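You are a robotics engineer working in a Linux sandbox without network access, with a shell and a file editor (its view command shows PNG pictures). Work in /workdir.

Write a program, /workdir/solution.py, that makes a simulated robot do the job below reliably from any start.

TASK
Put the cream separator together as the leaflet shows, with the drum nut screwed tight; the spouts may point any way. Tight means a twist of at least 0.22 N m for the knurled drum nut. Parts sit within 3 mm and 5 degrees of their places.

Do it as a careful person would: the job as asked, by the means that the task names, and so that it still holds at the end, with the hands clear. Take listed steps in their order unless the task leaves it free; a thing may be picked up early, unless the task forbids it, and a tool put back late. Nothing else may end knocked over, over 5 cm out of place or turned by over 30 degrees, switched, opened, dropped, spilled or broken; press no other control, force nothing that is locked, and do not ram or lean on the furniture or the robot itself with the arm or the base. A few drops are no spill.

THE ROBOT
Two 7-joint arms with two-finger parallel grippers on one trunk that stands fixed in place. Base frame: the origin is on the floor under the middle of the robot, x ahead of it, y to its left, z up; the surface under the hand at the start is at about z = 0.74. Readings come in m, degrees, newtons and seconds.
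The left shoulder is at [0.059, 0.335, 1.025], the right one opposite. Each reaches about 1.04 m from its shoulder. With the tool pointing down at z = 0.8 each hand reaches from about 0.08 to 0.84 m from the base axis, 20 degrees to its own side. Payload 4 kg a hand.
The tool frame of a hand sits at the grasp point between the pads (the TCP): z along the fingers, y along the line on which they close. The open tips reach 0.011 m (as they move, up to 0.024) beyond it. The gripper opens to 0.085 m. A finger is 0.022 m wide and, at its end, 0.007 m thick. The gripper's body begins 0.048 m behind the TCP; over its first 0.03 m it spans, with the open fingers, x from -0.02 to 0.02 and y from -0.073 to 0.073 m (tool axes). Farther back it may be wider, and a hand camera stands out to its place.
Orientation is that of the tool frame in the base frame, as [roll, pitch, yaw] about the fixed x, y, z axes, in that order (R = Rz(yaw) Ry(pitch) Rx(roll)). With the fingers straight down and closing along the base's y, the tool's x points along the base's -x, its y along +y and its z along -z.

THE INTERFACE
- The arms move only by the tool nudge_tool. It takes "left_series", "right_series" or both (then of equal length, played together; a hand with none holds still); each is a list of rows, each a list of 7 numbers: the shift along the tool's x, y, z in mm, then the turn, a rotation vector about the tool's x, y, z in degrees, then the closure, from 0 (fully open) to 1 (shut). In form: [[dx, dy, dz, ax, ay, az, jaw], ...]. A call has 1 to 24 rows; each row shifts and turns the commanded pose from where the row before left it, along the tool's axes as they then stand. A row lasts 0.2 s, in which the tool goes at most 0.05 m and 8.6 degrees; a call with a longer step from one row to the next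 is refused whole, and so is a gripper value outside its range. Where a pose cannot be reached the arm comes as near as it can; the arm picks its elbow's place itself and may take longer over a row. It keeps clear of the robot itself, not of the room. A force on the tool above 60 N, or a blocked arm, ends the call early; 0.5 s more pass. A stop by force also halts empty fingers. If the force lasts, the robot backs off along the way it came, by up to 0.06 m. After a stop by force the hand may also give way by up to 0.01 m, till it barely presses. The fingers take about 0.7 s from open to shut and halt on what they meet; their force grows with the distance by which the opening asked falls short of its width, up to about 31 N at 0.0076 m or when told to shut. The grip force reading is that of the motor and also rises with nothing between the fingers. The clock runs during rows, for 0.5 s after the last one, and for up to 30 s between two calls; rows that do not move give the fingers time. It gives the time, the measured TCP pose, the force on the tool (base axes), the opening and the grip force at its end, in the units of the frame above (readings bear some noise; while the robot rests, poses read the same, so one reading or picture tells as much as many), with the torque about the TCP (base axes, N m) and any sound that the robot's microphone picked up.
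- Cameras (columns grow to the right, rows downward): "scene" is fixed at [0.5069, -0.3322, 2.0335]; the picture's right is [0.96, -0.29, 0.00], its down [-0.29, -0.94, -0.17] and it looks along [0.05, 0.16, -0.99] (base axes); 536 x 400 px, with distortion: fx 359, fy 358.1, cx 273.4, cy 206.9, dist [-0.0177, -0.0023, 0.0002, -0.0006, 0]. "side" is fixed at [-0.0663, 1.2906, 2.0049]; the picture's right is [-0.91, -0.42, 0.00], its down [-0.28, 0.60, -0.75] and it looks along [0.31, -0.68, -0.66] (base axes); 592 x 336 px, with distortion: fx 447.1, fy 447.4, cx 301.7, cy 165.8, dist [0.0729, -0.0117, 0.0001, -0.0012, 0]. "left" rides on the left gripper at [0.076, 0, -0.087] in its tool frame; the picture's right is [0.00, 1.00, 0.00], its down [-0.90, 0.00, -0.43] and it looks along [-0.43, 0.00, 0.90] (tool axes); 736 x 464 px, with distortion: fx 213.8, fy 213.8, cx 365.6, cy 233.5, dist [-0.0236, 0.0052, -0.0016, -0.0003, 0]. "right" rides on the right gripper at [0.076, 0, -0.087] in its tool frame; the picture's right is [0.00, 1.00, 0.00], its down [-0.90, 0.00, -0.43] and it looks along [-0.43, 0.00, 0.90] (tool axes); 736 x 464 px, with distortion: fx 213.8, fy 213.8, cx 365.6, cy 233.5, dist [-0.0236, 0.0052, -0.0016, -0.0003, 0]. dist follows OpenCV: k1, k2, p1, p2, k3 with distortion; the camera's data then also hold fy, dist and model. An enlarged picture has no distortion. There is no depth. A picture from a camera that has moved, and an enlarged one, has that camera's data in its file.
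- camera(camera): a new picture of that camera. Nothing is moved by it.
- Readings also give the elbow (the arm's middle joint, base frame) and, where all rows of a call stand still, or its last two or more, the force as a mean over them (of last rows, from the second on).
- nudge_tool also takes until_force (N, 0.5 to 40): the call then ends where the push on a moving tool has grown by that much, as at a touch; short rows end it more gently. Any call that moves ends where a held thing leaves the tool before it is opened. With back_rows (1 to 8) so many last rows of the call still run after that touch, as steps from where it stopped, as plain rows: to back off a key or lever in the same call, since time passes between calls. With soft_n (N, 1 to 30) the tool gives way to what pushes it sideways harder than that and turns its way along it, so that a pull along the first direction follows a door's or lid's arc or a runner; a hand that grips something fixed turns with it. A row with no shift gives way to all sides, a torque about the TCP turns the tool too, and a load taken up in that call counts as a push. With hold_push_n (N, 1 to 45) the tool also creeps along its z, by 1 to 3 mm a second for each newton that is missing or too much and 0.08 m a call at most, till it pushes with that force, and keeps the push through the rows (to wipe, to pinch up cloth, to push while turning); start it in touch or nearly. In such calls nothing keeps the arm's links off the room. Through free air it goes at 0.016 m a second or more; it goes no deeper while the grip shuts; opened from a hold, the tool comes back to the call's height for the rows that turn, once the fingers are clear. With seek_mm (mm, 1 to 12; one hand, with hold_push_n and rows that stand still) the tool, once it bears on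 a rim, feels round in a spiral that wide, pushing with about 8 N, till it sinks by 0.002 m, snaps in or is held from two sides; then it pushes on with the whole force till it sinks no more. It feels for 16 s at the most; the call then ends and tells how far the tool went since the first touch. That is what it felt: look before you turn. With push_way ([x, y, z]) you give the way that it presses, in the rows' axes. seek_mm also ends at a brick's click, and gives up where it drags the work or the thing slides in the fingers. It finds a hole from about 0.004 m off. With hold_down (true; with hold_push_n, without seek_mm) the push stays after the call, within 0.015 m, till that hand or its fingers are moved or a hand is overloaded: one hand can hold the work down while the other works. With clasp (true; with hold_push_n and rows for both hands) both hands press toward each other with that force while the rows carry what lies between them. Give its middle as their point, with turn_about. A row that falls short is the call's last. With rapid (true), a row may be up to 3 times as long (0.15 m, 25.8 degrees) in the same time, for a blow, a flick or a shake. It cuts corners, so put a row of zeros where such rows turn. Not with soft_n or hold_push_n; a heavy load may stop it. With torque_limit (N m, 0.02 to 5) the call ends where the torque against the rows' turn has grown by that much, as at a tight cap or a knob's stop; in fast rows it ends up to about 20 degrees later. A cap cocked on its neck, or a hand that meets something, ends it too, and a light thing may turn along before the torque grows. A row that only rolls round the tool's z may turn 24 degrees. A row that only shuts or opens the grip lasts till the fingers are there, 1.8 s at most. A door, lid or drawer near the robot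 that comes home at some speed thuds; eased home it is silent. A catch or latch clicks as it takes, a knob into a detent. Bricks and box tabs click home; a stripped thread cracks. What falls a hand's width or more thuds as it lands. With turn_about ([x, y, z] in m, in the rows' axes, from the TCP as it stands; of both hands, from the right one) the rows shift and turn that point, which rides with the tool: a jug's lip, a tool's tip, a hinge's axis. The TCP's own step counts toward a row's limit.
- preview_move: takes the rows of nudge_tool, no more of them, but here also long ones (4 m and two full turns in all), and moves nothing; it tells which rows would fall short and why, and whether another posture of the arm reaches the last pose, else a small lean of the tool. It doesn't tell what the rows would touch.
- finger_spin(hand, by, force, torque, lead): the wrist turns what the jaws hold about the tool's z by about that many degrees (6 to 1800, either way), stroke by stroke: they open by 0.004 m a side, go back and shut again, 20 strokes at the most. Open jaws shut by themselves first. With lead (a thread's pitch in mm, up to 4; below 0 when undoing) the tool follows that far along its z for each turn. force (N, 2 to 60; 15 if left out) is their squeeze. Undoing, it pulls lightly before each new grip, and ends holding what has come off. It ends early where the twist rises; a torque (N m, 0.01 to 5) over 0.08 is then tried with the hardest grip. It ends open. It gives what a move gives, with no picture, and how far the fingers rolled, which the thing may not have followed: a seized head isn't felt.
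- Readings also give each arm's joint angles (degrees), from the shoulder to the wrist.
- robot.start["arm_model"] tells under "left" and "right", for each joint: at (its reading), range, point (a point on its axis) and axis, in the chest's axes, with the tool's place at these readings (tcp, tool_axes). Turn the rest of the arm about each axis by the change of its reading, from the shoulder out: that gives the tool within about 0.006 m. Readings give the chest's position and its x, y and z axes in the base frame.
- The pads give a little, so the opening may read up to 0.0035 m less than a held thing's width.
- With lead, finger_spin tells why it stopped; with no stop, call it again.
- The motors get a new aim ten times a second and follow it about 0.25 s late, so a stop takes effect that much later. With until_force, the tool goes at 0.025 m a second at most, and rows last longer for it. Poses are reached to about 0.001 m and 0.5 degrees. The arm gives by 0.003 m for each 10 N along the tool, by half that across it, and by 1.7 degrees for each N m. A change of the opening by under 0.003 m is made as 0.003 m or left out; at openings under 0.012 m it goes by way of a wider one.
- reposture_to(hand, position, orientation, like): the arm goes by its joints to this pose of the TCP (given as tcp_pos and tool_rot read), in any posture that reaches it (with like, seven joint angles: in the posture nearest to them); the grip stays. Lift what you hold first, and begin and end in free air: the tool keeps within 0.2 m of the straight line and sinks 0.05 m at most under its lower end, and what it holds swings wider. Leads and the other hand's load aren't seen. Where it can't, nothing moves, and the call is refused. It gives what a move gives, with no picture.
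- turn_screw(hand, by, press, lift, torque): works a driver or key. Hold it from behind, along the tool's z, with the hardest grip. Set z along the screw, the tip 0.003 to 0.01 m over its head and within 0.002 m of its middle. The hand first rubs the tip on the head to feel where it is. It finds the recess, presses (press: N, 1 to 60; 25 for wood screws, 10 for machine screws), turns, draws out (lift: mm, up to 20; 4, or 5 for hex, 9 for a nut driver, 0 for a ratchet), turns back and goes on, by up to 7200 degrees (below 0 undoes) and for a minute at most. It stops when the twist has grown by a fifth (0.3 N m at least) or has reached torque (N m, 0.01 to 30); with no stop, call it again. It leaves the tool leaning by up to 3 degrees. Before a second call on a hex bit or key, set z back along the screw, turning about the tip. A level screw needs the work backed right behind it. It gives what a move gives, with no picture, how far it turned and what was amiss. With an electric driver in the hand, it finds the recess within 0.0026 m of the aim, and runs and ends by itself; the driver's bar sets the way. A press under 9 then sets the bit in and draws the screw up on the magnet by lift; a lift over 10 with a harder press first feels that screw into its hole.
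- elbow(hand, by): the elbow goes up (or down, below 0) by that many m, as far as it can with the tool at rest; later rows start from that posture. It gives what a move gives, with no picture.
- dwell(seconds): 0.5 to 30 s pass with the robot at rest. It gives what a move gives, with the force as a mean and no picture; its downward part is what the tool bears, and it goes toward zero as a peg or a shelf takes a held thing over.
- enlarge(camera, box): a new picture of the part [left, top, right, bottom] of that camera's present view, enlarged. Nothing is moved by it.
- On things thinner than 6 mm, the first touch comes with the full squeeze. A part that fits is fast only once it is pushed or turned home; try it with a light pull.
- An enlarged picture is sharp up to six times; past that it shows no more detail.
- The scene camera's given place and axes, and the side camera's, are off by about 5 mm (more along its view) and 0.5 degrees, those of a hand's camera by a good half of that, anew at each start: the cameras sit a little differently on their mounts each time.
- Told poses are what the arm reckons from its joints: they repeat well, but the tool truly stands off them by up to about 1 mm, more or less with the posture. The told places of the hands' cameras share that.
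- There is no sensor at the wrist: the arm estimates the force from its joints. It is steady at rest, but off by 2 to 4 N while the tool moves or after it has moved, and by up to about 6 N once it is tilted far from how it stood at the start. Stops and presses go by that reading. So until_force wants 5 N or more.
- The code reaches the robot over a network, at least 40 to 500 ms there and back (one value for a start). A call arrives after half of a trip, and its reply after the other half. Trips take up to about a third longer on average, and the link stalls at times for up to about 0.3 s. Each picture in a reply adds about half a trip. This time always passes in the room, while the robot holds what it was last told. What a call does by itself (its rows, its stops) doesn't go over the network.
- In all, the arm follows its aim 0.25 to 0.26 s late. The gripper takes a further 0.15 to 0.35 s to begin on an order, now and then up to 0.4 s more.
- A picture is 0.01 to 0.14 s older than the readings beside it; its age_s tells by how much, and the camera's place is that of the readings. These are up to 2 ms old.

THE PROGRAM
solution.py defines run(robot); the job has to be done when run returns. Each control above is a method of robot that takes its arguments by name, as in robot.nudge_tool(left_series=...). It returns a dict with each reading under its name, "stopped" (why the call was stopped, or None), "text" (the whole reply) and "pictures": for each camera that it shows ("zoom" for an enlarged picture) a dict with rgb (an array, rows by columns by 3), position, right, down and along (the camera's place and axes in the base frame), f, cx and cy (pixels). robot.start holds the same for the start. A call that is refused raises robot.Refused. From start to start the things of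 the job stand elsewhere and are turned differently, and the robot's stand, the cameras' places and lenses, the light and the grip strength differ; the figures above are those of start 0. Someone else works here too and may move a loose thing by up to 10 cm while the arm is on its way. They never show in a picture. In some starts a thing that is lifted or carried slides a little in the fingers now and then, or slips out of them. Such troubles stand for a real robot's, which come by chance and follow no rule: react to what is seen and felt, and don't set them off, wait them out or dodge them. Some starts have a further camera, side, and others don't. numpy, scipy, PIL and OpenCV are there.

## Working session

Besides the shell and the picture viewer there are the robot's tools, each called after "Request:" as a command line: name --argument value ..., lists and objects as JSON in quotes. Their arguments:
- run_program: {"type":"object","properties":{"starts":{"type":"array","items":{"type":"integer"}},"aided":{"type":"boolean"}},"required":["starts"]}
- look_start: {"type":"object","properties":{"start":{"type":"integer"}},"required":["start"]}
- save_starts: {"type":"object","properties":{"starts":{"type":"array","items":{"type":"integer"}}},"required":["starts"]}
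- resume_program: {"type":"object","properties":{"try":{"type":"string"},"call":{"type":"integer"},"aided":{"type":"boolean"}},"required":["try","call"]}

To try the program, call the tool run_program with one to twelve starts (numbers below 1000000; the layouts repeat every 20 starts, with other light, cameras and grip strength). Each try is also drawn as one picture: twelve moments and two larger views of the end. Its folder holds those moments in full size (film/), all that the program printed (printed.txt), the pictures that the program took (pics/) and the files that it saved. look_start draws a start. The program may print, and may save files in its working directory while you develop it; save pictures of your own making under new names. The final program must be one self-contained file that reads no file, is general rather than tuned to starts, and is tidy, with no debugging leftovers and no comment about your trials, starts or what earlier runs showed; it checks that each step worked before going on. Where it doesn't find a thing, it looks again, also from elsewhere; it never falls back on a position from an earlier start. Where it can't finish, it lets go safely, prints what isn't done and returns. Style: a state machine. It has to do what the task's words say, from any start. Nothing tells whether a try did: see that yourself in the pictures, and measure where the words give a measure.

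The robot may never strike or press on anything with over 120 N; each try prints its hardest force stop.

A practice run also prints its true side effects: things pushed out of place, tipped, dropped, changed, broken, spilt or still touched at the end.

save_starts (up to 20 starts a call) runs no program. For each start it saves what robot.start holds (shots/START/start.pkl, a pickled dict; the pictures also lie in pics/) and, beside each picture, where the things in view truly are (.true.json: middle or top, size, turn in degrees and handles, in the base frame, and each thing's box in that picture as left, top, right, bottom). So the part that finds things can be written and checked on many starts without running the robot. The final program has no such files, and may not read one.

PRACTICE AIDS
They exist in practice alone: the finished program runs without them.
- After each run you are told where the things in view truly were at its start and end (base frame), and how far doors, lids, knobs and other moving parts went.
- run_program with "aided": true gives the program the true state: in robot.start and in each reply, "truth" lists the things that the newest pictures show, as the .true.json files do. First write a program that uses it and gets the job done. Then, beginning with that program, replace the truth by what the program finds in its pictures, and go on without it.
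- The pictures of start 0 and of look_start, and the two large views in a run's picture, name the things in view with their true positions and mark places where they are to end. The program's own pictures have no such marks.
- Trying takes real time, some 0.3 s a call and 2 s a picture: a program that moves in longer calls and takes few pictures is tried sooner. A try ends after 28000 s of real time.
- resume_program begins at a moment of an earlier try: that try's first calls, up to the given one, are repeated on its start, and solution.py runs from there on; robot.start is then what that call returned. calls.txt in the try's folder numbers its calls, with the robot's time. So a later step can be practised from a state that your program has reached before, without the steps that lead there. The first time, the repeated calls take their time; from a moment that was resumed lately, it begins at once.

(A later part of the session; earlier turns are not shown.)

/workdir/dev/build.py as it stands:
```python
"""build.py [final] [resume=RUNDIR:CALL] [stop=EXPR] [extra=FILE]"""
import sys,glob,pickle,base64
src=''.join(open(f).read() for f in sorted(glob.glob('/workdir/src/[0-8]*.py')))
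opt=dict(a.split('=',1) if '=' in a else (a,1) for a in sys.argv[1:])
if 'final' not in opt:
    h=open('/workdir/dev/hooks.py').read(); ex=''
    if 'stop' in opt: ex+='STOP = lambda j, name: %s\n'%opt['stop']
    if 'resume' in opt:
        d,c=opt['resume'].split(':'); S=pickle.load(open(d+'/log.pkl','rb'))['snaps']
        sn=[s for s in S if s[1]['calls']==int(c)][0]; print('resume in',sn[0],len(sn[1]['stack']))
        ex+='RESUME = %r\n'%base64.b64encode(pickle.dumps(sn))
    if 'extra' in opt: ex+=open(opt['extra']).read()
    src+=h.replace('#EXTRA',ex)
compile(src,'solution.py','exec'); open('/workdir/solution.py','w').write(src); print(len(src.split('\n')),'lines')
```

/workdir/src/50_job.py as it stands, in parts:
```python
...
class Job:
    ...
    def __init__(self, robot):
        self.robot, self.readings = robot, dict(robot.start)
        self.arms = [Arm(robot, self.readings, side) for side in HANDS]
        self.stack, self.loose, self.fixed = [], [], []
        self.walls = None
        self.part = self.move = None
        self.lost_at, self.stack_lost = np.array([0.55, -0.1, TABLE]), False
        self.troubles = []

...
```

```bash
cd /workdir && sed -i 's/        self.walls = None/        self.walls = FIELD[1, 0], FIELD[0, 1]/' src/50_job.py && cat > dev/v.sh <<'E'
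#!/bin/bash
# v.sh RUN [from [to]] : compact log
awk -v a="${2:-0}" -v b="${3:-99999}" '{n=$2; sub("#","",n); if ($2 !~ /^#/ || (n+0>=a && n+0<=b)) print}' /workdir/runs/$1/out.txt | sed "s/nudge_tool //; s/stopped in row \([0-9]*\) (.*hand): the force on the tool changed.*/TOUCH\1/; s/{'until_force': \([0-9]*\).0}/U\1/; s/  */ /g; s/\[ /[/g; s/ \]/]/g; s/ tq=\[[^]]*\]//" | cut -c1-260
E
chmod +x dev/v.sh; python3 dev/build.py resume=runs/017_start10:367
```

```text
resume in CHOOSE 18
1739 lines
```

Request:
resume_program --try "017_start10" --call 367

```text
start 10: the program ran to its end; ended at 883 s after 48 calls; force stops 0; side effects: none; picture: runs/022_start10/film.png
truly, at the start (base frame, m): separator motor base middle [0.629, -0.207, 0.796], turned -95.0 degrees; drum base middle [0.445, -0.035, 0.787], turned -167.0 degrees; brass distributor middle [0.451, -0.217, 0.768], turned -155.0 degrees; cone disc middle [0.457, 0.245, 0.771], turned -79.0 degrees; cone disc middle [0.474, 0.158, 0.771], turned -79.0 degrees; cone disc middle [0.49, 0.072, 0.771], turned -79.0 degrees; cone disc middle [0.544, 0.261, 0.771], turned -79.0 degrees; cone disc middle [0.56, 0.174, 0.771], turned -79.0 degrees; cone disc middle [0.576, 0.088, 0.771], turned -79.0 degrees; cone disc middle [0.63, 0.277, 0.771], turned -79.0 degrees; cone disc middle [0.647, 0.191, 0.771], turned -79.0 degrees; blue parting cone middle [0.663, 0.104, 0.776], turned -79.0 degrees; drum hood middle [0.696, -0.409, 0.774], turned -69.0 degrees; white skim spout middle [0.462, -0.42, 0.756], turned 0.0 degrees; yellow cream spout middle [0.891, -0.319, 0.756], turned 157.0 degrees; float chamber middle [0.663, -0.639, 0.774], turned 65.0 degrees
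truly, at the end (base frame, m): separator motor base middle [0.629, -0.207, 0.796], turned -95.0 degrees; white skim spout middle [0.632, -0.237, 0.862], turned 6.0 degrees; yellow cream spout middle [0.627, -0.185, 0.888], turned -174.0 degrees; float chamber middle [0.629, -0.207, 0.932], turned 65.0 degrees; orange float middle [0.629, -0.208, 0.944], turned -28.0 degrees; milk hopper middle [0.628, -0.207, 1.01], turned -159.0 degrees; black tap key middle [0.628, -0.206, 1.028], turned 35.0 degrees
stack 20
```

```bash
cd /workdir && dev/v.sh 022_start10 | tail -42
```

```text
 830.1 #390 == FIT 18 
 830.1 #391 see bowl 1 sup 0.92 n 114 [0.1 -0.13 -0.15 0.01 0.04 0.13]
 830.1 #391 see float 18 sup 0.00 n 0 [0. 0. 0. 0. 0. 0.]
 832.1 #392 . r n=3 U8 p=[617.9 -111.4 1064.2] f=[-0.9 -0.3 -2.8] w=4.8 j=[55 20 33 95 14 34 -30] 
 832.1 #393 see bowl 1 sup 0.89 n 110 [-0.04 -0.01 0.04 -0.01 0.01 0.01]
 832.1 #393 see float 18 sup 0.00 n 0 [0. 0. 0. 0. 0. 0.]
 835.6 #394 . r n=9 U8 p=[618. -110. 1054.6] f=[-0.5 -0.4 -2.4] w=4.8 j=[56 21 33 96 14 31 -31] TOUCH9
 837.3 #395 . r n=1 p=[618.3 -110.9 1053.5] f=[-0.3 -1.1 -1.] w=14.8 j=[56 21 33 96 14 31 -31] 
 837.3 #395 == CHECK 18 
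 838.5 #396 . r n=2 p=[618.4 -111.2 1089.7] f=[-1.3 0.4 -1.8] w=14.8 j=[55 18 32 92 14 37 -29] 
 838.5 #397 see float 18 sup 0.00 n 0 [0. 0. 0. 0. 0. 0.]
 838.5 #397 see bowl 1 sup 0.81 n 118 [0.89 -0.07 1.11 0.17 0.18 0.]
 838.5 #397 check bowl: [0.89 -0.07 1.11] tilt 0.1 support 0.81
 838.5 #397 == CHOOSE 19 
 838.5 #397 == TAKE 19 tap at [558.35 375.63 752.92] right cost 1.14 lean 45 take 15 put 125
 845.0 #398 . r n=22 p=[441.6 344.4 807.] f=[-0.8 0.5 -0.4] w=60.8 j=[89 68 36 60 12 35 -74] 
 845.0 #399 see tap 1 sup 0.85 n 123 [1.59 0.67 -0.09 0. 0. 0.4]
 849.2 #400 . r n=6 U8 p=[444.9 343.5 765.4] f=[-0.8 0.6 -0.2] w=60.8 j=[89 72 37 60 12 32 -76] 
 849.2 #401 see tap 1 sup 0.81 n 116 [-0.12 0.28 0.13 0. 0. -0.11]
 851.4 #402 . r n=1 p=[444. 344.4 765.2] f=[-1.4 0.2 -0.8] w=60.8 j=[89 72 37 60 12 32 -76] 
 854.0 #403 . r n=1 p=[444. 344.5 765.4] f=[-1.4 0.4 -0.8] w=44.0 j=[89 72 37 60 12 32 -76] 
 854.0 #403 == CARRY 19 
 855.5 #404 . r n=4 p=[444.3 344.3 777.2] f=[-1.2 0.9 -1.6] w=44.0 j=[89 71 36 60 12 33 -76] 
 861.1 #405 . r n=24 p=[597.9 -48.7 1042.2] f=[-0.7 0.7 -1.7] w=44.0 j=[61 38 20 75 40 67 33] 
 865.7 #406 . r n=18 p=[619. -189.7 1119.8] f=[-0.8 1.2 -1.] w=44.0 j=[47 34 17 66 39 82 87] 
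 865.7 #406 == FIT 19 
 865.7 #407 see tap 1 sup 0.84 n 110 [-0.54 -0.53 1.81 -0.59 0.69 -0.13]
 865.7 #407 see bowl 19 sup 0.76 n 129 [-1.08 -0.14 -0.3 0. 0. 0.]
 867.9 #408 . r n=4 U8 p=[617.1 -189.4 1109.7] f=[-0.4 1. -0.7] w=44.0 j=[47 34 17 69 40 80 84] 
 867.9 #409 see tap 1 sup 0.88 n 116 [0.38 0.02 -0.44 -0. -0.4 -0.]
 867.9 #409 see bowl 19 sup 0.79 n 130 [0.02 0.08 -0.38 0. 0. 0.]
 871.5 #410 . r n=11 U8 p=[616.9 -190.1 1086.3] f=[-1.7 0.6 5.2] w=44.0 j=[47 34 17 72 40 77 82] 
 873.1 #411 . r n=1 p=[616.9 -190. 1086.2] f=[-0.8 0.9 0.2] w=52.9 j=[47 34 17 72 40 77 82] 
 873.1 #411 == CHECK 19 
 874.2 #412 . r n=2 p=[616.4 -190.3 1119.3] f=[-1. 1.3 -1.8] w=52.9 j=[47 33 17 67 40 81 86] 
 874.2 #413 see bowl 19 sup 0.89 n 113 [-1.2 1.47 -0.25 0. 0. 0.]
 874.2 #413 see tap 1 sup 0.88 n 119 [-0.57 0.93 0.13 -0.65 -0.47 0.]
 874.2 #413 check tap: [-0.57 0.93 0.13] tilt 0.9 support 0.88
 874.2 #413 == CHOOSE 20 
 874.2 #413 == FINISH 20 
 880.4 #414 . r n=24 p=[343. -453. 1124.4] f=[0.9 1.5 -0.7] w=52.9 j=[23 -2 37 94 10 88 17] 
 882.7 #415 . r n=8 p=[332.4 -501.8 1130.3] f=[-0.6 1.6 0.] w=52.9 j=[13 0 46 91 0 89 3] 
```

View /workdir/runs/022_start10/film.png

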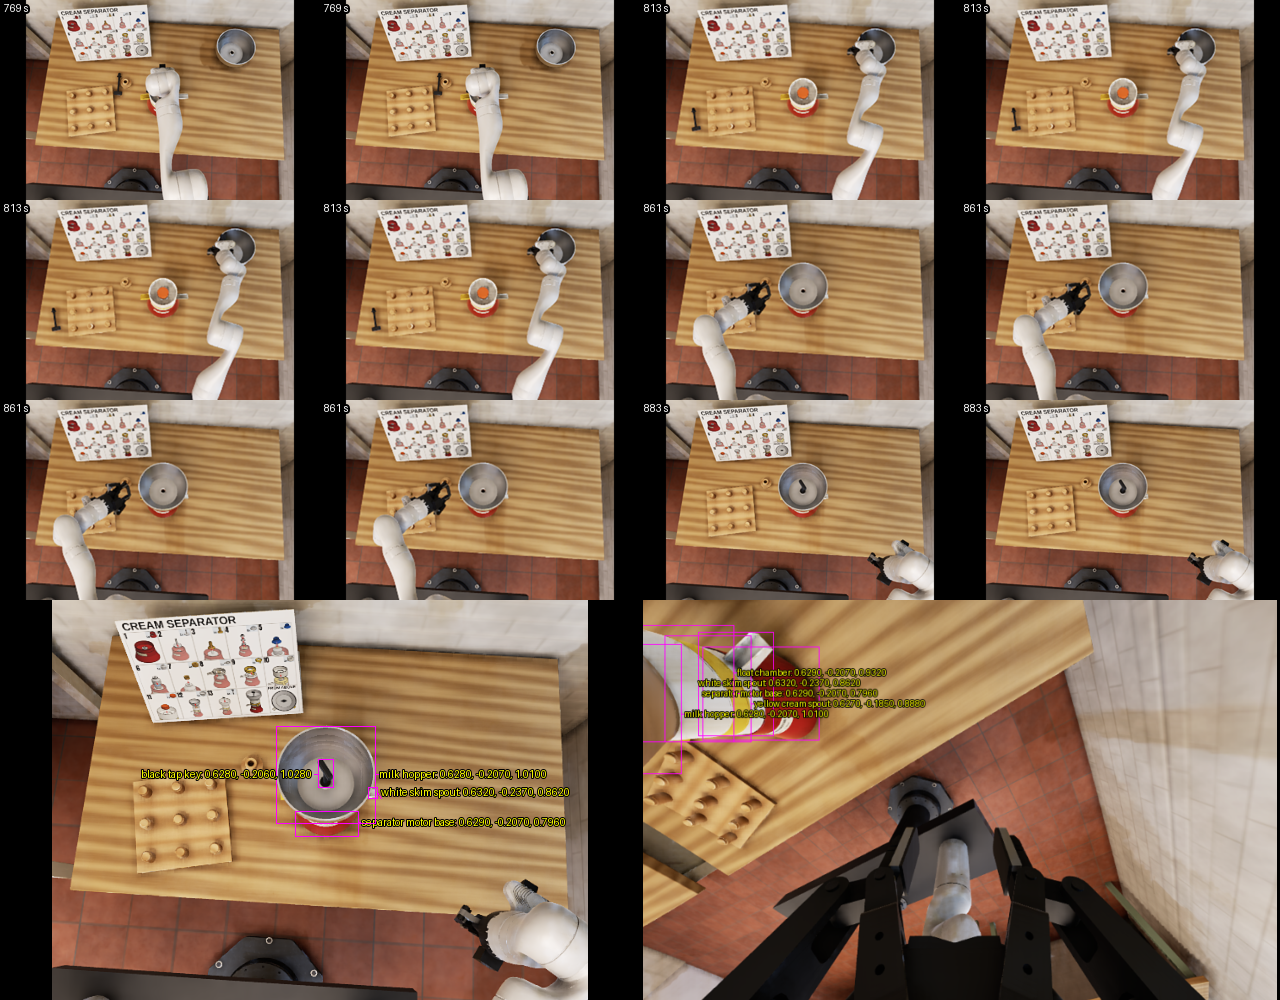

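```bash
cd /workdir && python3 dev/build.py && git add -A src dev/*.py dev/*.sh && git commit -qm "whole job once"
```

```text
1738 linesbash: git: command not found
```

```bash
cd /workdir && mkdir -p backup && cp -r src backup/src_a
```

```text
(no output)
```

Request:
run_program --starts '[60,61,62,63,64,65,66,67,68,69,70,71]'

```text
start 60: the program ran to its end; ended at 339 s after 148 calls; force stops 0; side effects: none; picture: runs/023_start60/film.png
truly, at the start (base frame, m): separator motor base middle [0.581, -0.125, 0.796], turned -93.0 degrees; drum base middle [0.384, 0.034, 0.787], turned -67.0 degrees; brass distributor middle [0.514, 0.076, 0.768], turned 81.0 degrees; cone disc middle [0.375, 0.357, 0.771], turned -76.0 degrees; cone disc middle [0.396, 0.272, 0.771], turned -76.0 degrees; cone disc middle [0.417, 0.186, 0.771], turned -76.0 degrees; cone disc middle [0.461, 0.378, 0.771], turned -76.0 degrees; cone disc middle [0.481, 0.292, 0.771], turned -76.0 degrees; cone disc middle [0.502, 0.207, 0.771], turned -76.0 degrees; cone disc middle [0.546, 0.399, 0.771], turned -76.0 degrees; cone disc middle [0.567, 0.313, 0.771], turned -76.0 degrees; blue parting cone middle [0.588, 0.228, 0.776], turned -76.0 degrees; drum hood middle [0.37, -0.082, 0.774], turned -92.0 degrees; white skim spout middle [0.408, -0.544, 0.756], turned -18.0 degrees; yellow cream spout middle [0.643, -0.301, 0.756], turned 93.0 degrees; float chamber middle [0.613, -0.483, 0.774], turned -90.0 degrees
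truly, at the end (base frame, m): separator motor base middle [0.581, -0.125, 0.796], turned -93.0 degrees; drum base middle [0.581, -0.126, 0.876], turned -91.0 degrees; brass distributor middle [0.446, -0.037, 0.758], turned 132.0 degrees; cone disc middle [0.375, 0.357, 0.771], turned -76.0 degrees; cone disc middle [0.396, 0.272, 0.771], turned -76.0 degrees; cone disc middle [0.417, 0.186, 0.771], turned -76.0 degrees; cone disc middle [0.461, 0.378, 0.771], turned -76.0 degrees; cone disc middle [0.481, 0.292, 0.771], turned -76.0 degrees; cone disc middle [0.502, 0.207, 0.771], turned -76.0 degrees; cone disc middle [0.546, 0.399, 0.771], turned -76.0 degrees; cone disc middle [0.567, 0.313, 0.771], turned -76.0 degrees; blue parting cone middle [0.588, 0.228, 0.776], turned -76.0 degrees; drum hood middle [0.37, -0.082, 0.774], turned -92.0 degrees; white skim spout middle [0.408, -0.544, 0.756], turned -18.0 degrees; yellow cream spout middle [0.643, -0.301, 0.756], turned 93.0 degrees; float chamber middle [0.613, -0.483, 0.774], turned -90.0 degrees
stack 2 ['#67 the right arm was stopped on its way: stopped in row 9 (right hand): the held thing left t', '#105 the distributor is not to be found', '#148 the distributor is not to be found']

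start 61: the program ran to its end; ended at 131 s after 48 calls; force stops 0; side effects: cs drum is still touched; picture: runs/023_start61/film.png
truly, at the start (base frame, m): separator motor base middle [0.53, -0.05, 0.796], turned -90.0 degrees; drum base middle [0.419, 0.115, 0.787], turned 30.0 degrees; brass distributor middle [0.396, -0.216, 0.768], turned 97.0 degrees; cone disc middle [0.412, 0.431, 0.771], turned -84.0 degrees; cone disc middle [0.421, 0.343, 0.771], turned -84.0 degrees; cone disc middle [0.43, 0.256, 0.771], turned -84.0 degrees; cone disc middle [0.5, 0.44, 0.771], turned -84.0 degrees; cone disc middle [0.509, 0.352, 0.771], turned -84.0 degrees; cone disc middle [0.517, 0.264, 0.771], turned -84.0 degrees; cone disc middle [0.587, 0.448, 0.771], turned -84.0 degrees; cone disc middle [0.596, 0.361, 0.771], turned -84.0 degrees; blue parting cone middle [0.605, 0.273, 0.776], turned -84.0 degrees; drum hood middle [0.36, -0.008, 0.774], turned 179.0 degrees; white skim spout middle [0.337, -0.379, 0.756], turned 174.0 degrees; yellow cream spout middle [0.642, -0.275, 0.756], turned 74.0 degrees; float chamber middle [0.524, -0.483, 0.774], turned -55.0 degrees
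truly, at the end (base frame, m): separator motor base middle [0.48, -0.069, 0.796], turned -92.0 degrees; drum base middle [0.41, -0.171, 0.953], turned 20.0 degrees; brass distributor middle [0.396, -0.216, 0.768], turned 97.0 degrees; cone disc middle [0.412, 0.431, 0.771], turned -84.0 degrees; cone disc middle [0.421, 0.343, 0.771], turned -84.0 degrees; cone disc middle [0.43, 0.256, 0.771], turned -84.0 degrees; cone disc middle [0.5, 0.44, 0.771], turned -84.0 degrees; cone disc middle [0.509, 0.352, 0.771], turned -84.0 degrees; cone disc middle [0.517, 0.264, 0.771], turned -84.0 degrees; cone disc middle [0.587, 0.448, 0.771], turned -84.0 degrees; cone disc middle [0.596, 0.361, 0.771], turned -84.0 degrees; blue parting cone middle [0.605, 0.273, 0.776], turned -84.0 degrees; drum hood middle [0.36, -0.008, 0.774], turned 179.0 degrees; white skim spout middle [0.337, -0.379, 0.756], turned 174.0 degrees; yellow cream spout middle [0.642, -0.275, 0.756], turned 74.0 degrees; float chamber middle [0.524, -0.483, 0.774], turned -55.0 degrees
stack 1 ['#33 the separator is not where it was', '#42 the right arm fell short', '#48 the right arm fell short']

start 62: the program ran to its end; ended at 481 s after 235 calls; force stops 0; side effects: none; picture: runs/023_start62/film.png
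truly, at the start (base frame, m): separator motor base middle [0.58, -0.15, 0.796], turned -90.0 degrees; drum base middle [0.377, -0.012, 0.787], turned -94.0 degrees; brass distributor middle [0.407, -0.098, 0.768], turned -92.0 degrees; cone disc middle [0.436, 0.281, 0.771], turned -61.0 degrees; cone disc middle [0.479, 0.204, 0.771], turned -61.0 degrees; cone disc middle [0.522, 0.127, 0.771], turned -61.0 degrees; cone disc middle [0.513, 0.323, 0.771], turned -61.0 degrees; cone disc middle [0.556, 0.247, 0.771], turned -61.0 degrees; cone disc middle [0.599, 0.17, 0.771], turned -61.0 degrees; cone disc middle [0.59, 0.366, 0.771], turned -61.0 degrees; cone disc middle [0.633, 0.289, 0.771], turned -61.0 degrees; blue parting cone middle [0.675, 0.212, 0.776], turned -61.0 degrees; drum hood middle [0.39, -0.225, 0.774], turned 105.0 degrees; white skim spout middle [0.399, -0.388, 0.756], turned 175.0 degrees; yellow cream spout middle [0.596, -0.33, 0.756], turned 91.0 degrees; float chamber middle [0.602, -0.482, 0.774], turned -95.0 degrees
truly, at the end (base frame, m): separator motor base middle [0.58, -0.15, 0.796], turned -90.0 degrees; drum base middle [0.58, -0.15, 0.876], turned -92.0 degrees; brass distributor middle [0.58, -0.15, 0.869], turned -89.0 degrees; cone disc middle [0.58, -0.15, 0.871], turned -65.0 degrees; cone disc middle [0.581, -0.15, 0.86], turned -68.0 degrees; cone disc middle [0.581, -0.15, 0.852], turned -62.0 degrees; cone disc middle [0.58, -0.15, 0.875], turned -63.0 degrees; cone disc middle [0.581, -0.15, 0.864], turned -59.0 degrees; cone disc middle [0.58, -0.151, 0.856], turned -74.0 degrees; cone disc middle [0.581, -0.15, 0.879], turned -61.0 degrees; cone disc middle [0.58, -0.15, 0.867], turned -72.0 degrees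; blue parting cone middle [0.581, -0.15, 0.888], turned -76.0 degrees; drum hood middle [0.581, -0.15, 0.875], turned 105.0 degrees; white skim spout middle [0.399, -0.388, 0.756], turned 175.0 degrees; yellow cream spout middle [0.596, -0.33, 0.756], turned 91.0 degrees; float chamber middle [0.602, -0.482, 0.774], turned -95.0 degrees
stack 13 ['#222 the right arm was stopped on its way: stopped in row 12 (right hand): the held thing left ', '#229 the drum nut is not where it was', '#235 the drum nut is not where it was']

start 63: the program ran to its end; ended at 519 s after 236 calls; force stops 0; side effects: none; picture: runs/023_start63/film.png
truly, at the start (base frame, m): separator motor base middle [0.613, -0.205, 0.796], turned -5.0 degrees; drum base middle [0.444, -0.022, 0.787], turned -97.0 degrees; brass distributor middle [0.596, -0.381, 0.768], turned 150.0 degrees; cone disc middle [0.421, 0.282, 0.771], turned -86.0 degrees; cone disc middle [0.427, 0.194, 0.771], turned -86.0 degrees; cone disc middle [0.433, 0.106, 0.771], turned -86.0 degrees; cone disc middle [0.509, 0.288, 0.771], turned -86.0 degrees; cone disc middle [0.515, 0.2, 0.771], turned -86.0 degrees; cone disc middle [0.521, 0.112, 0.771], turned -86.0 degrees; cone disc middle [0.597, 0.294, 0.771], turned -86.0 degrees; cone disc middle [0.603, 0.206, 0.771], turned -86.0 degrees; blue parting cone middle [0.609, 0.118, 0.776], turned -86.0 degrees; drum hood middle [0.387, -0.282, 0.774], turned 107.0 degrees; white skim spout middle [0.393, -0.541, 0.756], turned 147.0 degrees; yellow cream spout middle [0.856, -0.595, 0.756], turned 34.0 degrees; float chamber middle [0.593, -0.644, 0.774], turned 102.0 degrees
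truly, at the end (base frame, m): separator motor base middle [0.613, -0.205, 0.796], turned -5.0 degrees; drum base middle [0.613, -0.205, 0.876], turned -94.0 degrees; brass distributor middle [0.614, -0.205, 0.869], turned 149.0 degrees; cone disc middle [0.614, -0.205, 0.879], turned -108.0 degrees; cone disc middle [0.614, -0.205, 0.868], turned -87.0 degrees; cone disc middle [0.614, -0.205, 0.856], turned -85.0 degrees; cone disc middle [0.614, -0.205, 0.875], turned -99.0 degrees; cone disc middle [0.613, -0.204, 0.864], turned -96.0 degrees; cone disc middle [0.614, -0.205, 0.852], turned -84.0 degrees; cone disc middle [0.614, -0.205, 0.871], turned -83.0 degrees; cone disc middle [0.613, -0.205, 0.86], turned -95.0 degrees; blue parting cone middle [0.609, 0.117, 0.776], turned -86.0 degrees; drum hood middle [0.387, -0.282, 0.774], turned 107.0 degrees; white skim spout middle [0.393, -0.541, 0.756], turned 147.0 degrees; yellow cream spout middle [0.856, -0.595, 0.756], turned 34.0 degrees; float chamber middle [0.593, -0.644, 0.774], turned 102.0 degrees
stack 11 ['#189 the parting cone is not seen in the fingers', '#216 the parting cone is not seen in the fingers', '#236 the parting cone is not where it was']

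start 64: the program ran to its end; ended at 826 s after 431 calls; force stops 0; side effects: none; picture: runs/023_start64/film.png
truly, at the start (base frame, m): separator motor base middle [0.58, -0.25, 0.796], turned -90.0 degrees; drum base middle [0.382, -0.082, 0.787], turned -89.0 degrees; brass distributor middle [0.428, -0.19, 0.768], turned 99.0 degrees; cone disc middle [0.513, 0.162, 0.771], turned -88.0 degrees; cone disc middle [0.517, 0.074, 0.771], turned -88.0 degrees; cone disc middle [0.52, -0.014, 0.771], turned -88.0 degrees; cone disc middle [0.601, 0.166, 0.771], turned -88.0 degrees; cone disc middle [0.605, 0.078, 0.771], turned -88.0 degrees; cone disc middle [0.608, -0.01, 0.771], turned -88.0 degrees; cone disc middle [0.689, 0.17, 0.771], turned -88.0 degrees; cone disc middle [0.693, 0.082, 0.771], turned -88.0 degrees; blue parting cone middle [0.696, -0.006, 0.776], turned -88.0 degrees; drum hood middle [0.412, -0.29, 0.774], turned -172.0 degrees; white skim spout middle [0.387, -0.509, 0.756], turned -166.0 degrees; yellow cream spout middle [0.784, -0.369, 0.756], turned 172.0 degrees; float chamber middle [0.578, -0.663, 0.774], turned 84.0 degrees
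truly, at the end (base frame, m): separator motor base middle [0.58, -0.25, 0.796], turned -90.0 degrees; drum base middle [0.58, -0.25, 0.875], turned -94.0 degrees; brass distributor middle [0.58, -0.25, 0.869], turned 92.0 degrees; cone disc middle [0.579, -0.249, 0.875], turned -92.0 degrees; cone disc middle [0.581, -0.249, 0.864], turned -93.0 degrees; cone disc middle [0.581, -0.249, 0.856], turned -90.0 degrees; cone disc middle [0.58, -0.25, 0.871], turned -103.0 degrees; cone disc middle [0.581, -0.249, 0.86], turned -92.0 degrees; cone disc middle [0.581, -0.249, 0.852], turned -86.0 degrees; cone disc middle [0.58, -0.249, 0.879], turned -95.0 degrees; cone disc middle [0.58, -0.249, 0.867], turned -94.0 degrees; blue parting cone middle [0.58, -0.249, 0.888], turned -92.0 degrees; drum hood middle [0.579, -0.249, 0.875], turned -173.0 degrees; white skim spout middle [0.573, -0.22, 0.862], turned -167.0 degrees; yellow cream spout middle [0.585, -0.227, 0.888], turned 168.0 degrees; float chamber middle [0.58, -0.25, 0.932], turned 86.0 degrees
stack 17 ['#376 the cream spout is not where it was', '#414 the float is not where it was', '#422 the float is not where it was', '#431 the float is not where it was']

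start 65: the program ran to its end; ended at 859 s after 435 calls; force stops 0; side effects: none; picture: runs/023_start65/film.png
truly, at the start (base frame, m): separator motor base middle [0.65, -0.274, 0.796], turned 88.0 degrees; drum base middle [0.323, -0.083, 0.787], turned -68.0 degrees; brass distributor middle [0.417, -0.194, 0.768], turned 69.0 degrees; cone disc middle [0.301, 0.254, 0.771], turned -98.0 degrees; cone disc middle [0.289, 0.167, 0.771], turned -98.0 degrees; cone disc middle [0.277, 0.079, 0.771], turned -98.0 degrees; cone disc middle [0.388, 0.241, 0.771], turned -98.0 degrees; cone disc middle [0.376, 0.154, 0.771], turned -98.0 degrees; cone disc middle [0.364, 0.067, 0.771], turned -98.0 degrees; cone disc middle [0.476, 0.229, 0.771], turned -98.0 degrees; cone disc middle [0.463, 0.142, 0.771], turned -98.0 degrees; blue parting cone middle [0.451, 0.055, 0.776], turned -98.0 degrees; drum hood middle [0.402, -0.321, 0.774], turned 116.0 degrees; white skim spout middle [0.281, -0.646, 0.756], turned 13.0 degrees; yellow cream spout middle [0.499, -0.472, 0.756], turned 87.0 degrees; float chamber middle [0.516, -0.649, 0.774], turned 16.0 degrees
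truly, at the end (base frame, m): separator motor base middle [0.65, -0.274, 0.796], turned 88.0 degrees; drum base middle [0.65, -0.274, 0.875], turned -96.0 degrees; brass distributor middle [0.65, -0.275, 0.869], turned 66.0 degrees; cone disc middle [0.65, -0.276, 0.879], turned -116.0 degrees; cone disc middle [0.649, -0.275, 0.871], turned -120.0 degrees; cone disc middle [0.651, -0.275, 0.864], turned -115.0 degrees; cone disc middle [0.649, -0.275, 0.875], turned -110.0 degrees; cone disc middle [0.652, -0.275, 0.86], turned -115.0 degrees; cone disc middle [0.651, -0.274, 0.852], turned -109.0 degrees; cone disc middle [0.65, -0.275, 0.867], turned -108.0 degrees; cone disc middle [0.651, -0.274, 0.856], turned -109.0 degrees; blue parting cone middle [0.65, -0.275, 0.888], turned -104.0 degrees; drum hood middle [0.65, -0.275, 0.875], turned 112.0 degrees; white skim spout middle [0.657, -0.303, 0.862], turned 14.0 degrees; yellow cream spout middle [0.673, -0.275, 0.888], turned 86.0 degrees; float chamber middle [0.65, -0.273, 0.932], turned 17.0 degrees
stack 19 ['#399 the tap is not where it was', '#423 the tap is not where it was', '#429 the tap is not where it was', '#435 the tap is not where it was']

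start 66: the program ran to its end; ended at 889 s after 455 calls; force stops 0; side effects: none; picture: runs/023_start66/film.png
truly, at the start (base frame, m): separator motor base middle [0.707, -0.127, 0.796], turned -175.0 degrees; drum base middle [0.427, -0.06, 0.787], turned -73.0 degrees; brass distributor middle [0.317, -0.079, 0.768], turned -115.0 degrees; cone disc middle [0.327, 0.351, 0.771], turned -83.0 degrees; cone disc middle [0.338, 0.264, 0.771], turned -83.0 degrees; cone disc middle [0.348, 0.177, 0.771], turned -83.0 degrees; cone disc middle [0.415, 0.362, 0.771], turned -83.0 degrees; cone disc middle [0.425, 0.274, 0.771], turned -83.0 degrees; cone disc middle [0.435, 0.187, 0.771], turned -83.0 degrees; cone disc middle [0.502, 0.372, 0.771], turned -83.0 degrees; cone disc middle [0.512, 0.285, 0.771], turned -83.0 degrees; blue parting cone middle [0.523, 0.197, 0.776], turned -83.0 degrees; drum hood middle [0.427, -0.205, 0.774], turned 171.0 degrees; white skim spout middle [0.37, -0.468, 0.756], turned -177.0 degrees; yellow cream spout middle [0.582, -0.341, 0.756], turned 85.0 degrees; float chamber middle [0.534, -0.541, 0.774], turned 91.0 degrees
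truly, at the end (base frame, m): separator motor base middle [0.707, -0.127, 0.796], turned -175.0 degrees; drum base middle [0.707, -0.127, 0.875], turned -89.0 degrees; brass distributor middle [0.706, -0.127, 0.869], turned -69.0 degrees; cone disc middle [0.705, -0.127, 0.879], turned -120.0 degrees; cone disc middle [0.705, -0.127, 0.867], turned -104.0 degrees; cone disc middle [0.706, -0.126, 0.86], turned -104.0 degrees; cone disc middle [0.705, -0.127, 0.875], turned -113.0 degrees; cone disc middle [0.706, -0.126, 0.864], turned -103.0 degrees; cone disc middle [0.706, -0.126, 0.852], turned -92.0 degrees; cone disc middle [0.706, -0.127, 0.871], turned -96.0 degrees; cone disc middle [0.706, -0.127, 0.856], turned -128.0 degrees; blue parting cone middle [0.706, -0.127, 0.888], turned -85.0 degrees; drum hood middle [0.706, -0.127, 0.875], turned 132.0 degrees; white skim spout middle [0.725, -0.101, 0.862], turned 146.0 degrees; yellow cream spout middle [0.731, -0.128, 0.888], turned 84.0 degrees; float chamber middle [0.708, -0.126, 0.932], turned 143.0 degrees
stack 20 ['#219 the right arm was stopped on its way: stopped in row 8 (right hand): the held thing left t']

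start 67: the program ran to its end; ended at 269 s after 133 calls; force stops 0; side effects: none; picture: runs/023_start67/film.png
truly, at the start (base frame, m): separator motor base middle [0.503, -0.212, 0.796], turned 175.0 degrees; drum base middle [0.419, -0.02, 0.787], turned -99.0 degrees; brass distributor middle [0.321, -0.163, 0.768], turned -146.0 degrees; cone disc middle [0.465, 0.303, 0.771], turned -101.0 degrees; cone disc middle [0.448, 0.216, 0.771], turned -101.0 degrees; cone disc middle [0.431, 0.13, 0.771], turned -101.0 degrees; cone disc middle [0.551, 0.286, 0.771], turned -101.0 degrees; cone disc middle [0.534, 0.2, 0.771], turned -101.0 degrees; cone disc middle [0.518, 0.113, 0.771], turned -101.0 degrees; cone disc middle [0.637, 0.27, 0.771], turned -101.0 degrees; cone disc middle [0.621, 0.183, 0.771], turned -101.0 degrees; blue parting cone middle [0.604, 0.097, 0.776], turned -101.0 degrees; drum hood middle [0.322, -0.29, 0.774], turned -78.0 degrees; white skim spout middle [0.354, -0.505, 0.756], turned 37.0 degrees; yellow cream spout middle [0.575, -0.418, 0.756], turned 94.0 degrees; float chamber middle [0.556, -0.602, 0.774], turned -88.0 degrees
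truly, at the end (base frame, m): separator motor base middle [0.503, -0.212, 0.796], turned 175.0 degrees; drum base middle [0.503, -0.212, 0.876], turned -96.0 degrees; brass distributor middle [0.503, -0.211, 0.869], turned -146.0 degrees; cone disc middle [0.465, 0.303, 0.771], turned -101.0 degrees; cone disc middle [0.448, 0.216, 0.771], turned -101.0 degrees; cone disc middle [0.504, -0.211, 0.856], turned -99.0 degrees; cone disc middle [0.551, 0.286, 0.771], turned -101.0 degrees; cone disc middle [0.429, -0.035, 0.749], turned -159.0 degrees; cone disc middle [0.504, -0.21, 0.852], turned -105.0 degrees; cone disc middle [0.637, 0.27, 0.771], turned -101.0 degrees; cone disc middle [0.504, -0.212, 0.86], turned -110.0 degrees; blue parting cone middle [0.604, 0.097, 0.776], turned -101.0 degrees; drum hood middle [0.322, -0.29, 0.774], turned -78.0 degrees; white skim spout middle [0.354, -0.505, 0.756], turned 37.0 degrees; yellow cream spout middle [0.575, -0.418, 0.756], turned 94.0 degrees; float chamber middle [0.556, -0.602, 0.774], turned -88.0 degrees
stack 6 ['#33 the right arm was stopped on its way: stopped in row 7 (right hand): the held thing left t', '#119 the left arm was stopped on its way: stopped in row 15 (left hand): the held thing left th', '#127 the cone disc is not where it was', '#133 the cone disc is not where it was']

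start 68: the program ran to its end; ended at 819 s after 407 calls; force stops 0; side effects: none; picture: runs/023_start68/film.png
truly, at the start (base frame, m): separator motor base middle [0.501, -0.173, 0.796], turned -75.0 degrees; drum base middle [0.325, 0.036, 0.787], turned -74.0 degrees; brass distributor middle [0.259, -0.08, 0.768], turned 40.0 degrees; cone disc middle [0.359, 0.361, 0.771], turned -101.0 degrees; cone disc middle [0.342, 0.274, 0.771], turned -101.0 degrees; cone disc middle [0.326, 0.188, 0.771], turned -101.0 degrees; cone disc middle [0.446, 0.344, 0.771], turned -101.0 degrees; cone disc middle [0.429, 0.258, 0.771], turned -101.0 degrees; cone disc middle [0.412, 0.171, 0.771], turned -101.0 degrees; cone disc middle [0.532, 0.327, 0.771], turned -101.0 degrees; cone disc middle [0.515, 0.241, 0.771], turned -101.0 degrees; blue parting cone middle [0.498, 0.154, 0.776], turned -101.0 degrees; drum hood middle [0.321, -0.233, 0.774], turned 128.0 degrees; white skim spout middle [0.323, -0.453, 0.756], turned -5.0 degrees; yellow cream spout middle [0.743, -0.229, 0.756], turned 96.0 degrees; float chamber middle [0.503, -0.479, 0.774], turned 103.0 degrees
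truly, at the end (base frame, m): separator motor base middle [0.501, -0.173, 0.796], turned -75.0 degrees; drum base middle [0.501, -0.173, 0.875], turned -79.0 degrees; brass distributor middle [0.501, -0.173, 0.869], turned 35.0 degrees; cone disc middle [0.501, -0.173, 0.879], turned -108.0 degrees; cone disc middle [0.501, -0.173, 0.867], turned -110.0 degrees; cone disc middle [0.501, -0.173, 0.856], turned -103.0 degrees; cone disc middle [0.5, -0.172, 0.875], turned -108.0 degrees; cone disc middle [0.501, -0.172, 0.864], turned -121.0 degrees; cone disc middle [0.501, -0.172, 0.852], turned -102.0 degrees; cone disc middle [0.501, -0.173, 0.871], turned -115.0 degrees; cone disc middle [0.501, -0.173, 0.86], turned -114.0 degrees; blue parting cone middle [0.501, -0.172, 0.888], turned -106.0 degrees; drum hood middle [0.5, -0.172, 0.875], turned 123.0 degrees; white skim spout middle [0.499, -0.204, 0.862], turned -4.0 degrees; yellow cream spout middle [0.524, -0.171, 0.888], turned 98.0 degrees; float chamber middle [0.502, -0.175, 0.932], turned 105.0 degrees
stack 20

start 69: the program ran to its end; ended at 793 s after 397 calls; force stops 0; side effects: none; picture: runs/023_start69/film.png
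truly, at the start (base frame, m): separator motor base middle [0.536, -0.186, 0.796], turned -179.0 degrees; drum base middle [0.431, -0.027, 0.787], turned 166.0 degrees; brass distributor middle [0.296, -0.093, 0.768], turned -121.0 degrees; cone disc middle [0.36, 0.339, 0.771], turned -97.0 degrees; cone disc middle [0.35, 0.251, 0.771], turned -97.0 degrees; cone disc middle [0.339, 0.164, 0.771], turned -97.0 degrees; cone disc middle [0.447, 0.328, 0.771], turned -97.0 degrees; cone disc middle [0.437, 0.241, 0.771], turned -97.0 degrees; cone disc middle [0.427, 0.154, 0.771], turned -97.0 degrees; cone disc middle [0.535, 0.318, 0.771], turned -97.0 degrees; cone disc middle [0.524, 0.231, 0.771], turned -97.0 degrees; blue parting cone middle [0.514, 0.143, 0.776], turned -97.0 degrees; drum hood middle [0.301, -0.248, 0.774], turned -100.0 degrees; white skim spout middle [0.485, -0.389, 0.756], turned -1.0 degrees; yellow cream spout middle [0.761, -0.195, 0.756], turned -178.0 degrees; float chamber middle [0.522, -0.627, 0.774], turned -4.0 degrees
truly, at the end (base frame, m): separator motor base middle [0.536, -0.186, 0.796], turned -179.0 degrees; drum base middle [0.536, -0.186, 0.875], turned 177.0 degrees; brass distributor middle [0.537, -0.186, 0.869], turned -132.0 degrees; cone disc middle [0.537, -0.186, 0.879], turned -129.0 degrees; cone disc middle [0.537, -0.186, 0.867], turned -104.0 degrees; cone disc middle [0.537, -0.186, 0.856], turned -97.0 degrees; cone disc middle [0.537, -0.186, 0.875], turned -99.0 degrees; cone disc middle [0.537, -0.186, 0.864], turned -114.0 degrees; cone disc middle [0.537, -0.186, 0.852], turned -105.0 degrees; cone disc middle [0.537, -0.186, 0.871], turned -78.0 degrees; cone disc middle [0.537, -0.186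, 0.86], turned -114.0 degrees; blue parting cone middle [0.538, -0.187, 0.888], turned -96.0 degrees; drum hood middle [0.537, -0.187, 0.875], turned -104.0 degrees; white skim spout middle [0.536, -0.218, 0.862], turned -1.0 degrees; yellow cream spout middle [0.53, -0.165, 0.888], turned -162.0 degrees; float chamber middle [0.537, -0.186, 0.932], turned 2.0 degrees
stack 20

start 70: the program ran to its end; ended at 902 s after 425 calls; force stops 0; side effects: none; picture: runs/023_start70/film.png
truly, at the start (base frame, m): separator motor base middle [0.629, -0.207, 0.796], turned -95.0 degrees; drum base middle [0.445, -0.035, 0.787], turned -167.0 degrees; brass distributor middle [0.451, -0.217, 0.768], turned -155.0 degrees; cone disc middle [0.457, 0.245, 0.771], turned -79.0 degrees; cone disc middle [0.474, 0.158, 0.771], turned -79.0 degrees; cone disc middle [0.49, 0.072, 0.771], turned -79.0 degrees; cone disc middle [0.544, 0.261, 0.771], turned -79.0 degrees; cone disc middle [0.56, 0.174, 0.771], turned -79.0 degrees; cone disc middle [0.576, 0.088, 0.771], turned -79.0 degrees; cone disc middle [0.63, 0.277, 0.771], turned -79.0 degrees; cone disc middle [0.647, 0.191, 0.771], turned -79.0 degrees; blue parting cone middle [0.663, 0.104, 0.776], turned -79.0 degrees; drum hood middle [0.696, -0.409, 0.774], turned -69.0 degrees; white skim spout middle [0.462, -0.42, 0.756], turned 0.0 degrees; yellow cream spout middle [0.891, -0.319, 0.756], turned 157.0 degrees; float chamber middle [0.663, -0.639, 0.774], turned 65.0 degrees
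truly, at the end (base frame, m): separator motor base middle [0.629, -0.207, 0.796], turned -95.0 degrees; drum base middle [0.629, -0.207, 0.875], turned 171.0 degrees; brass distributor middle [0.629, -0.207, 0.869], turned -157.0 degrees; cone disc middle [0.63, -0.208, 0.875], turned -111.0 degrees; cone disc middle [0.63, -0.207, 0.864], turned -81.0 degrees; cone disc middle [0.63, -0.207, 0.856], turned -77.0 degrees; cone disc middle [0.629, -0.208, 0.871], turned -96.0 degrees; cone disc middle [0.63, -0.207, 0.86], turned -84.0 degrees; cone disc middle [0.63, -0.207, 0.852], turned -82.0 degrees; cone disc middle [0.629, -0.208, 0.879], turned -83.0 degrees; cone disc middle [0.63, -0.207, 0.867], turned -102.0 degrees; blue parting cone middle [0.629, -0.208, 0.888], turned -90.0 degrees; drum hood middle [0.63, -0.207, 0.875], turned -70.0 degrees; white skim spout middle [0.632, -0.238, 0.862], turned 6.0 degrees; yellow cream spout middle [0.624, -0.185, 0.888], turned -166.0 degrees; float chamber middle [0.629, -0.208, 0.932], turned 64.0 degrees
stack 20

start 71: the program ran to its end; ended at 910 s after 457 calls; force stops 0; side effects: none; picture: runs/023_start71/film.png
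truly, at the start (base frame, m): separator motor base middle [0.572, -0.093, 0.796], turned -89.0 degrees; drum base middle [0.382, 0.051, 0.787], turned 46.0 degrees; brass distributor middle [0.424, -0.057, 0.768], turned -102.0 degrees; cone disc middle [0.437, 0.4, 0.771], turned -107.0 degrees; cone disc middle [0.411, 0.316, 0.771], turned -107.0 degrees; cone disc middle [0.385, 0.232, 0.771], turned -107.0 degrees; cone disc middle [0.521, 0.375, 0.771], turned -107.0 degrees; cone disc middle [0.495, 0.29, 0.771], turned -107.0 degrees; cone disc middle [0.469, 0.206, 0.771], turned -107.0 degrees; cone disc middle [0.605, 0.349, 0.771], turned -107.0 degrees; cone disc middle [0.579, 0.265, 0.771], turned -107.0 degrees; blue parting cone middle [0.553, 0.18, 0.776], turned -107.0 degrees; drum hood middle [0.387, -0.196, 0.774], turned -21.0 degrees; white skim spout middle [0.415, -0.434, 0.756], turned -13.0 degrees; yellow cream spout middle [0.623, -0.3, 0.756], turned 90.0 degrees; float chamber middle [0.583, -0.45, 0.774], turned 95.0 degrees
truly, at the end (base frame, m): separator motor base middle [0.572, -0.093, 0.796], turned -89.0 degrees; drum base middle [0.572, -0.093, 0.875], turned -3.0 degrees; brass distributor middle [0.572, -0.093, 0.869], turned -108.0 degrees; cone disc middle [0.573, -0.092, 0.879], turned -117.0 degrees; cone disc middle [0.572, -0.093, 0.867], turned -118.0 degrees; cone disc middle [0.573, -0.092, 0.86], turned -110.0 degrees; cone disc middle [0.573, -0.092, 0.875], turned -121.0 degrees; cone disc middle [0.572, -0.093, 0.864], turned -112.0 degrees; cone disc middle [0.573, -0.092, 0.852], turned -109.0 degrees; cone disc middle [0.573, -0.092, 0.871], turned -108.0 degrees; cone disc middle [0.573, -0.093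, 0.856], turned -110.0 degrees; blue parting cone middle [0.573, -0.092, 0.888], turned -110.0 degrees; drum hood middle [0.573, -0.092, 0.875], turned -27.0 degrees; white skim spout middle [0.566, -0.122, 0.862], turned -11.0 degrees; yellow cream spout middle [0.595, -0.094, 0.888], turned 87.0 degrees; float chamber middle [0.571, -0.093, 0.932], turned 93.0 degrees
stack 20
```

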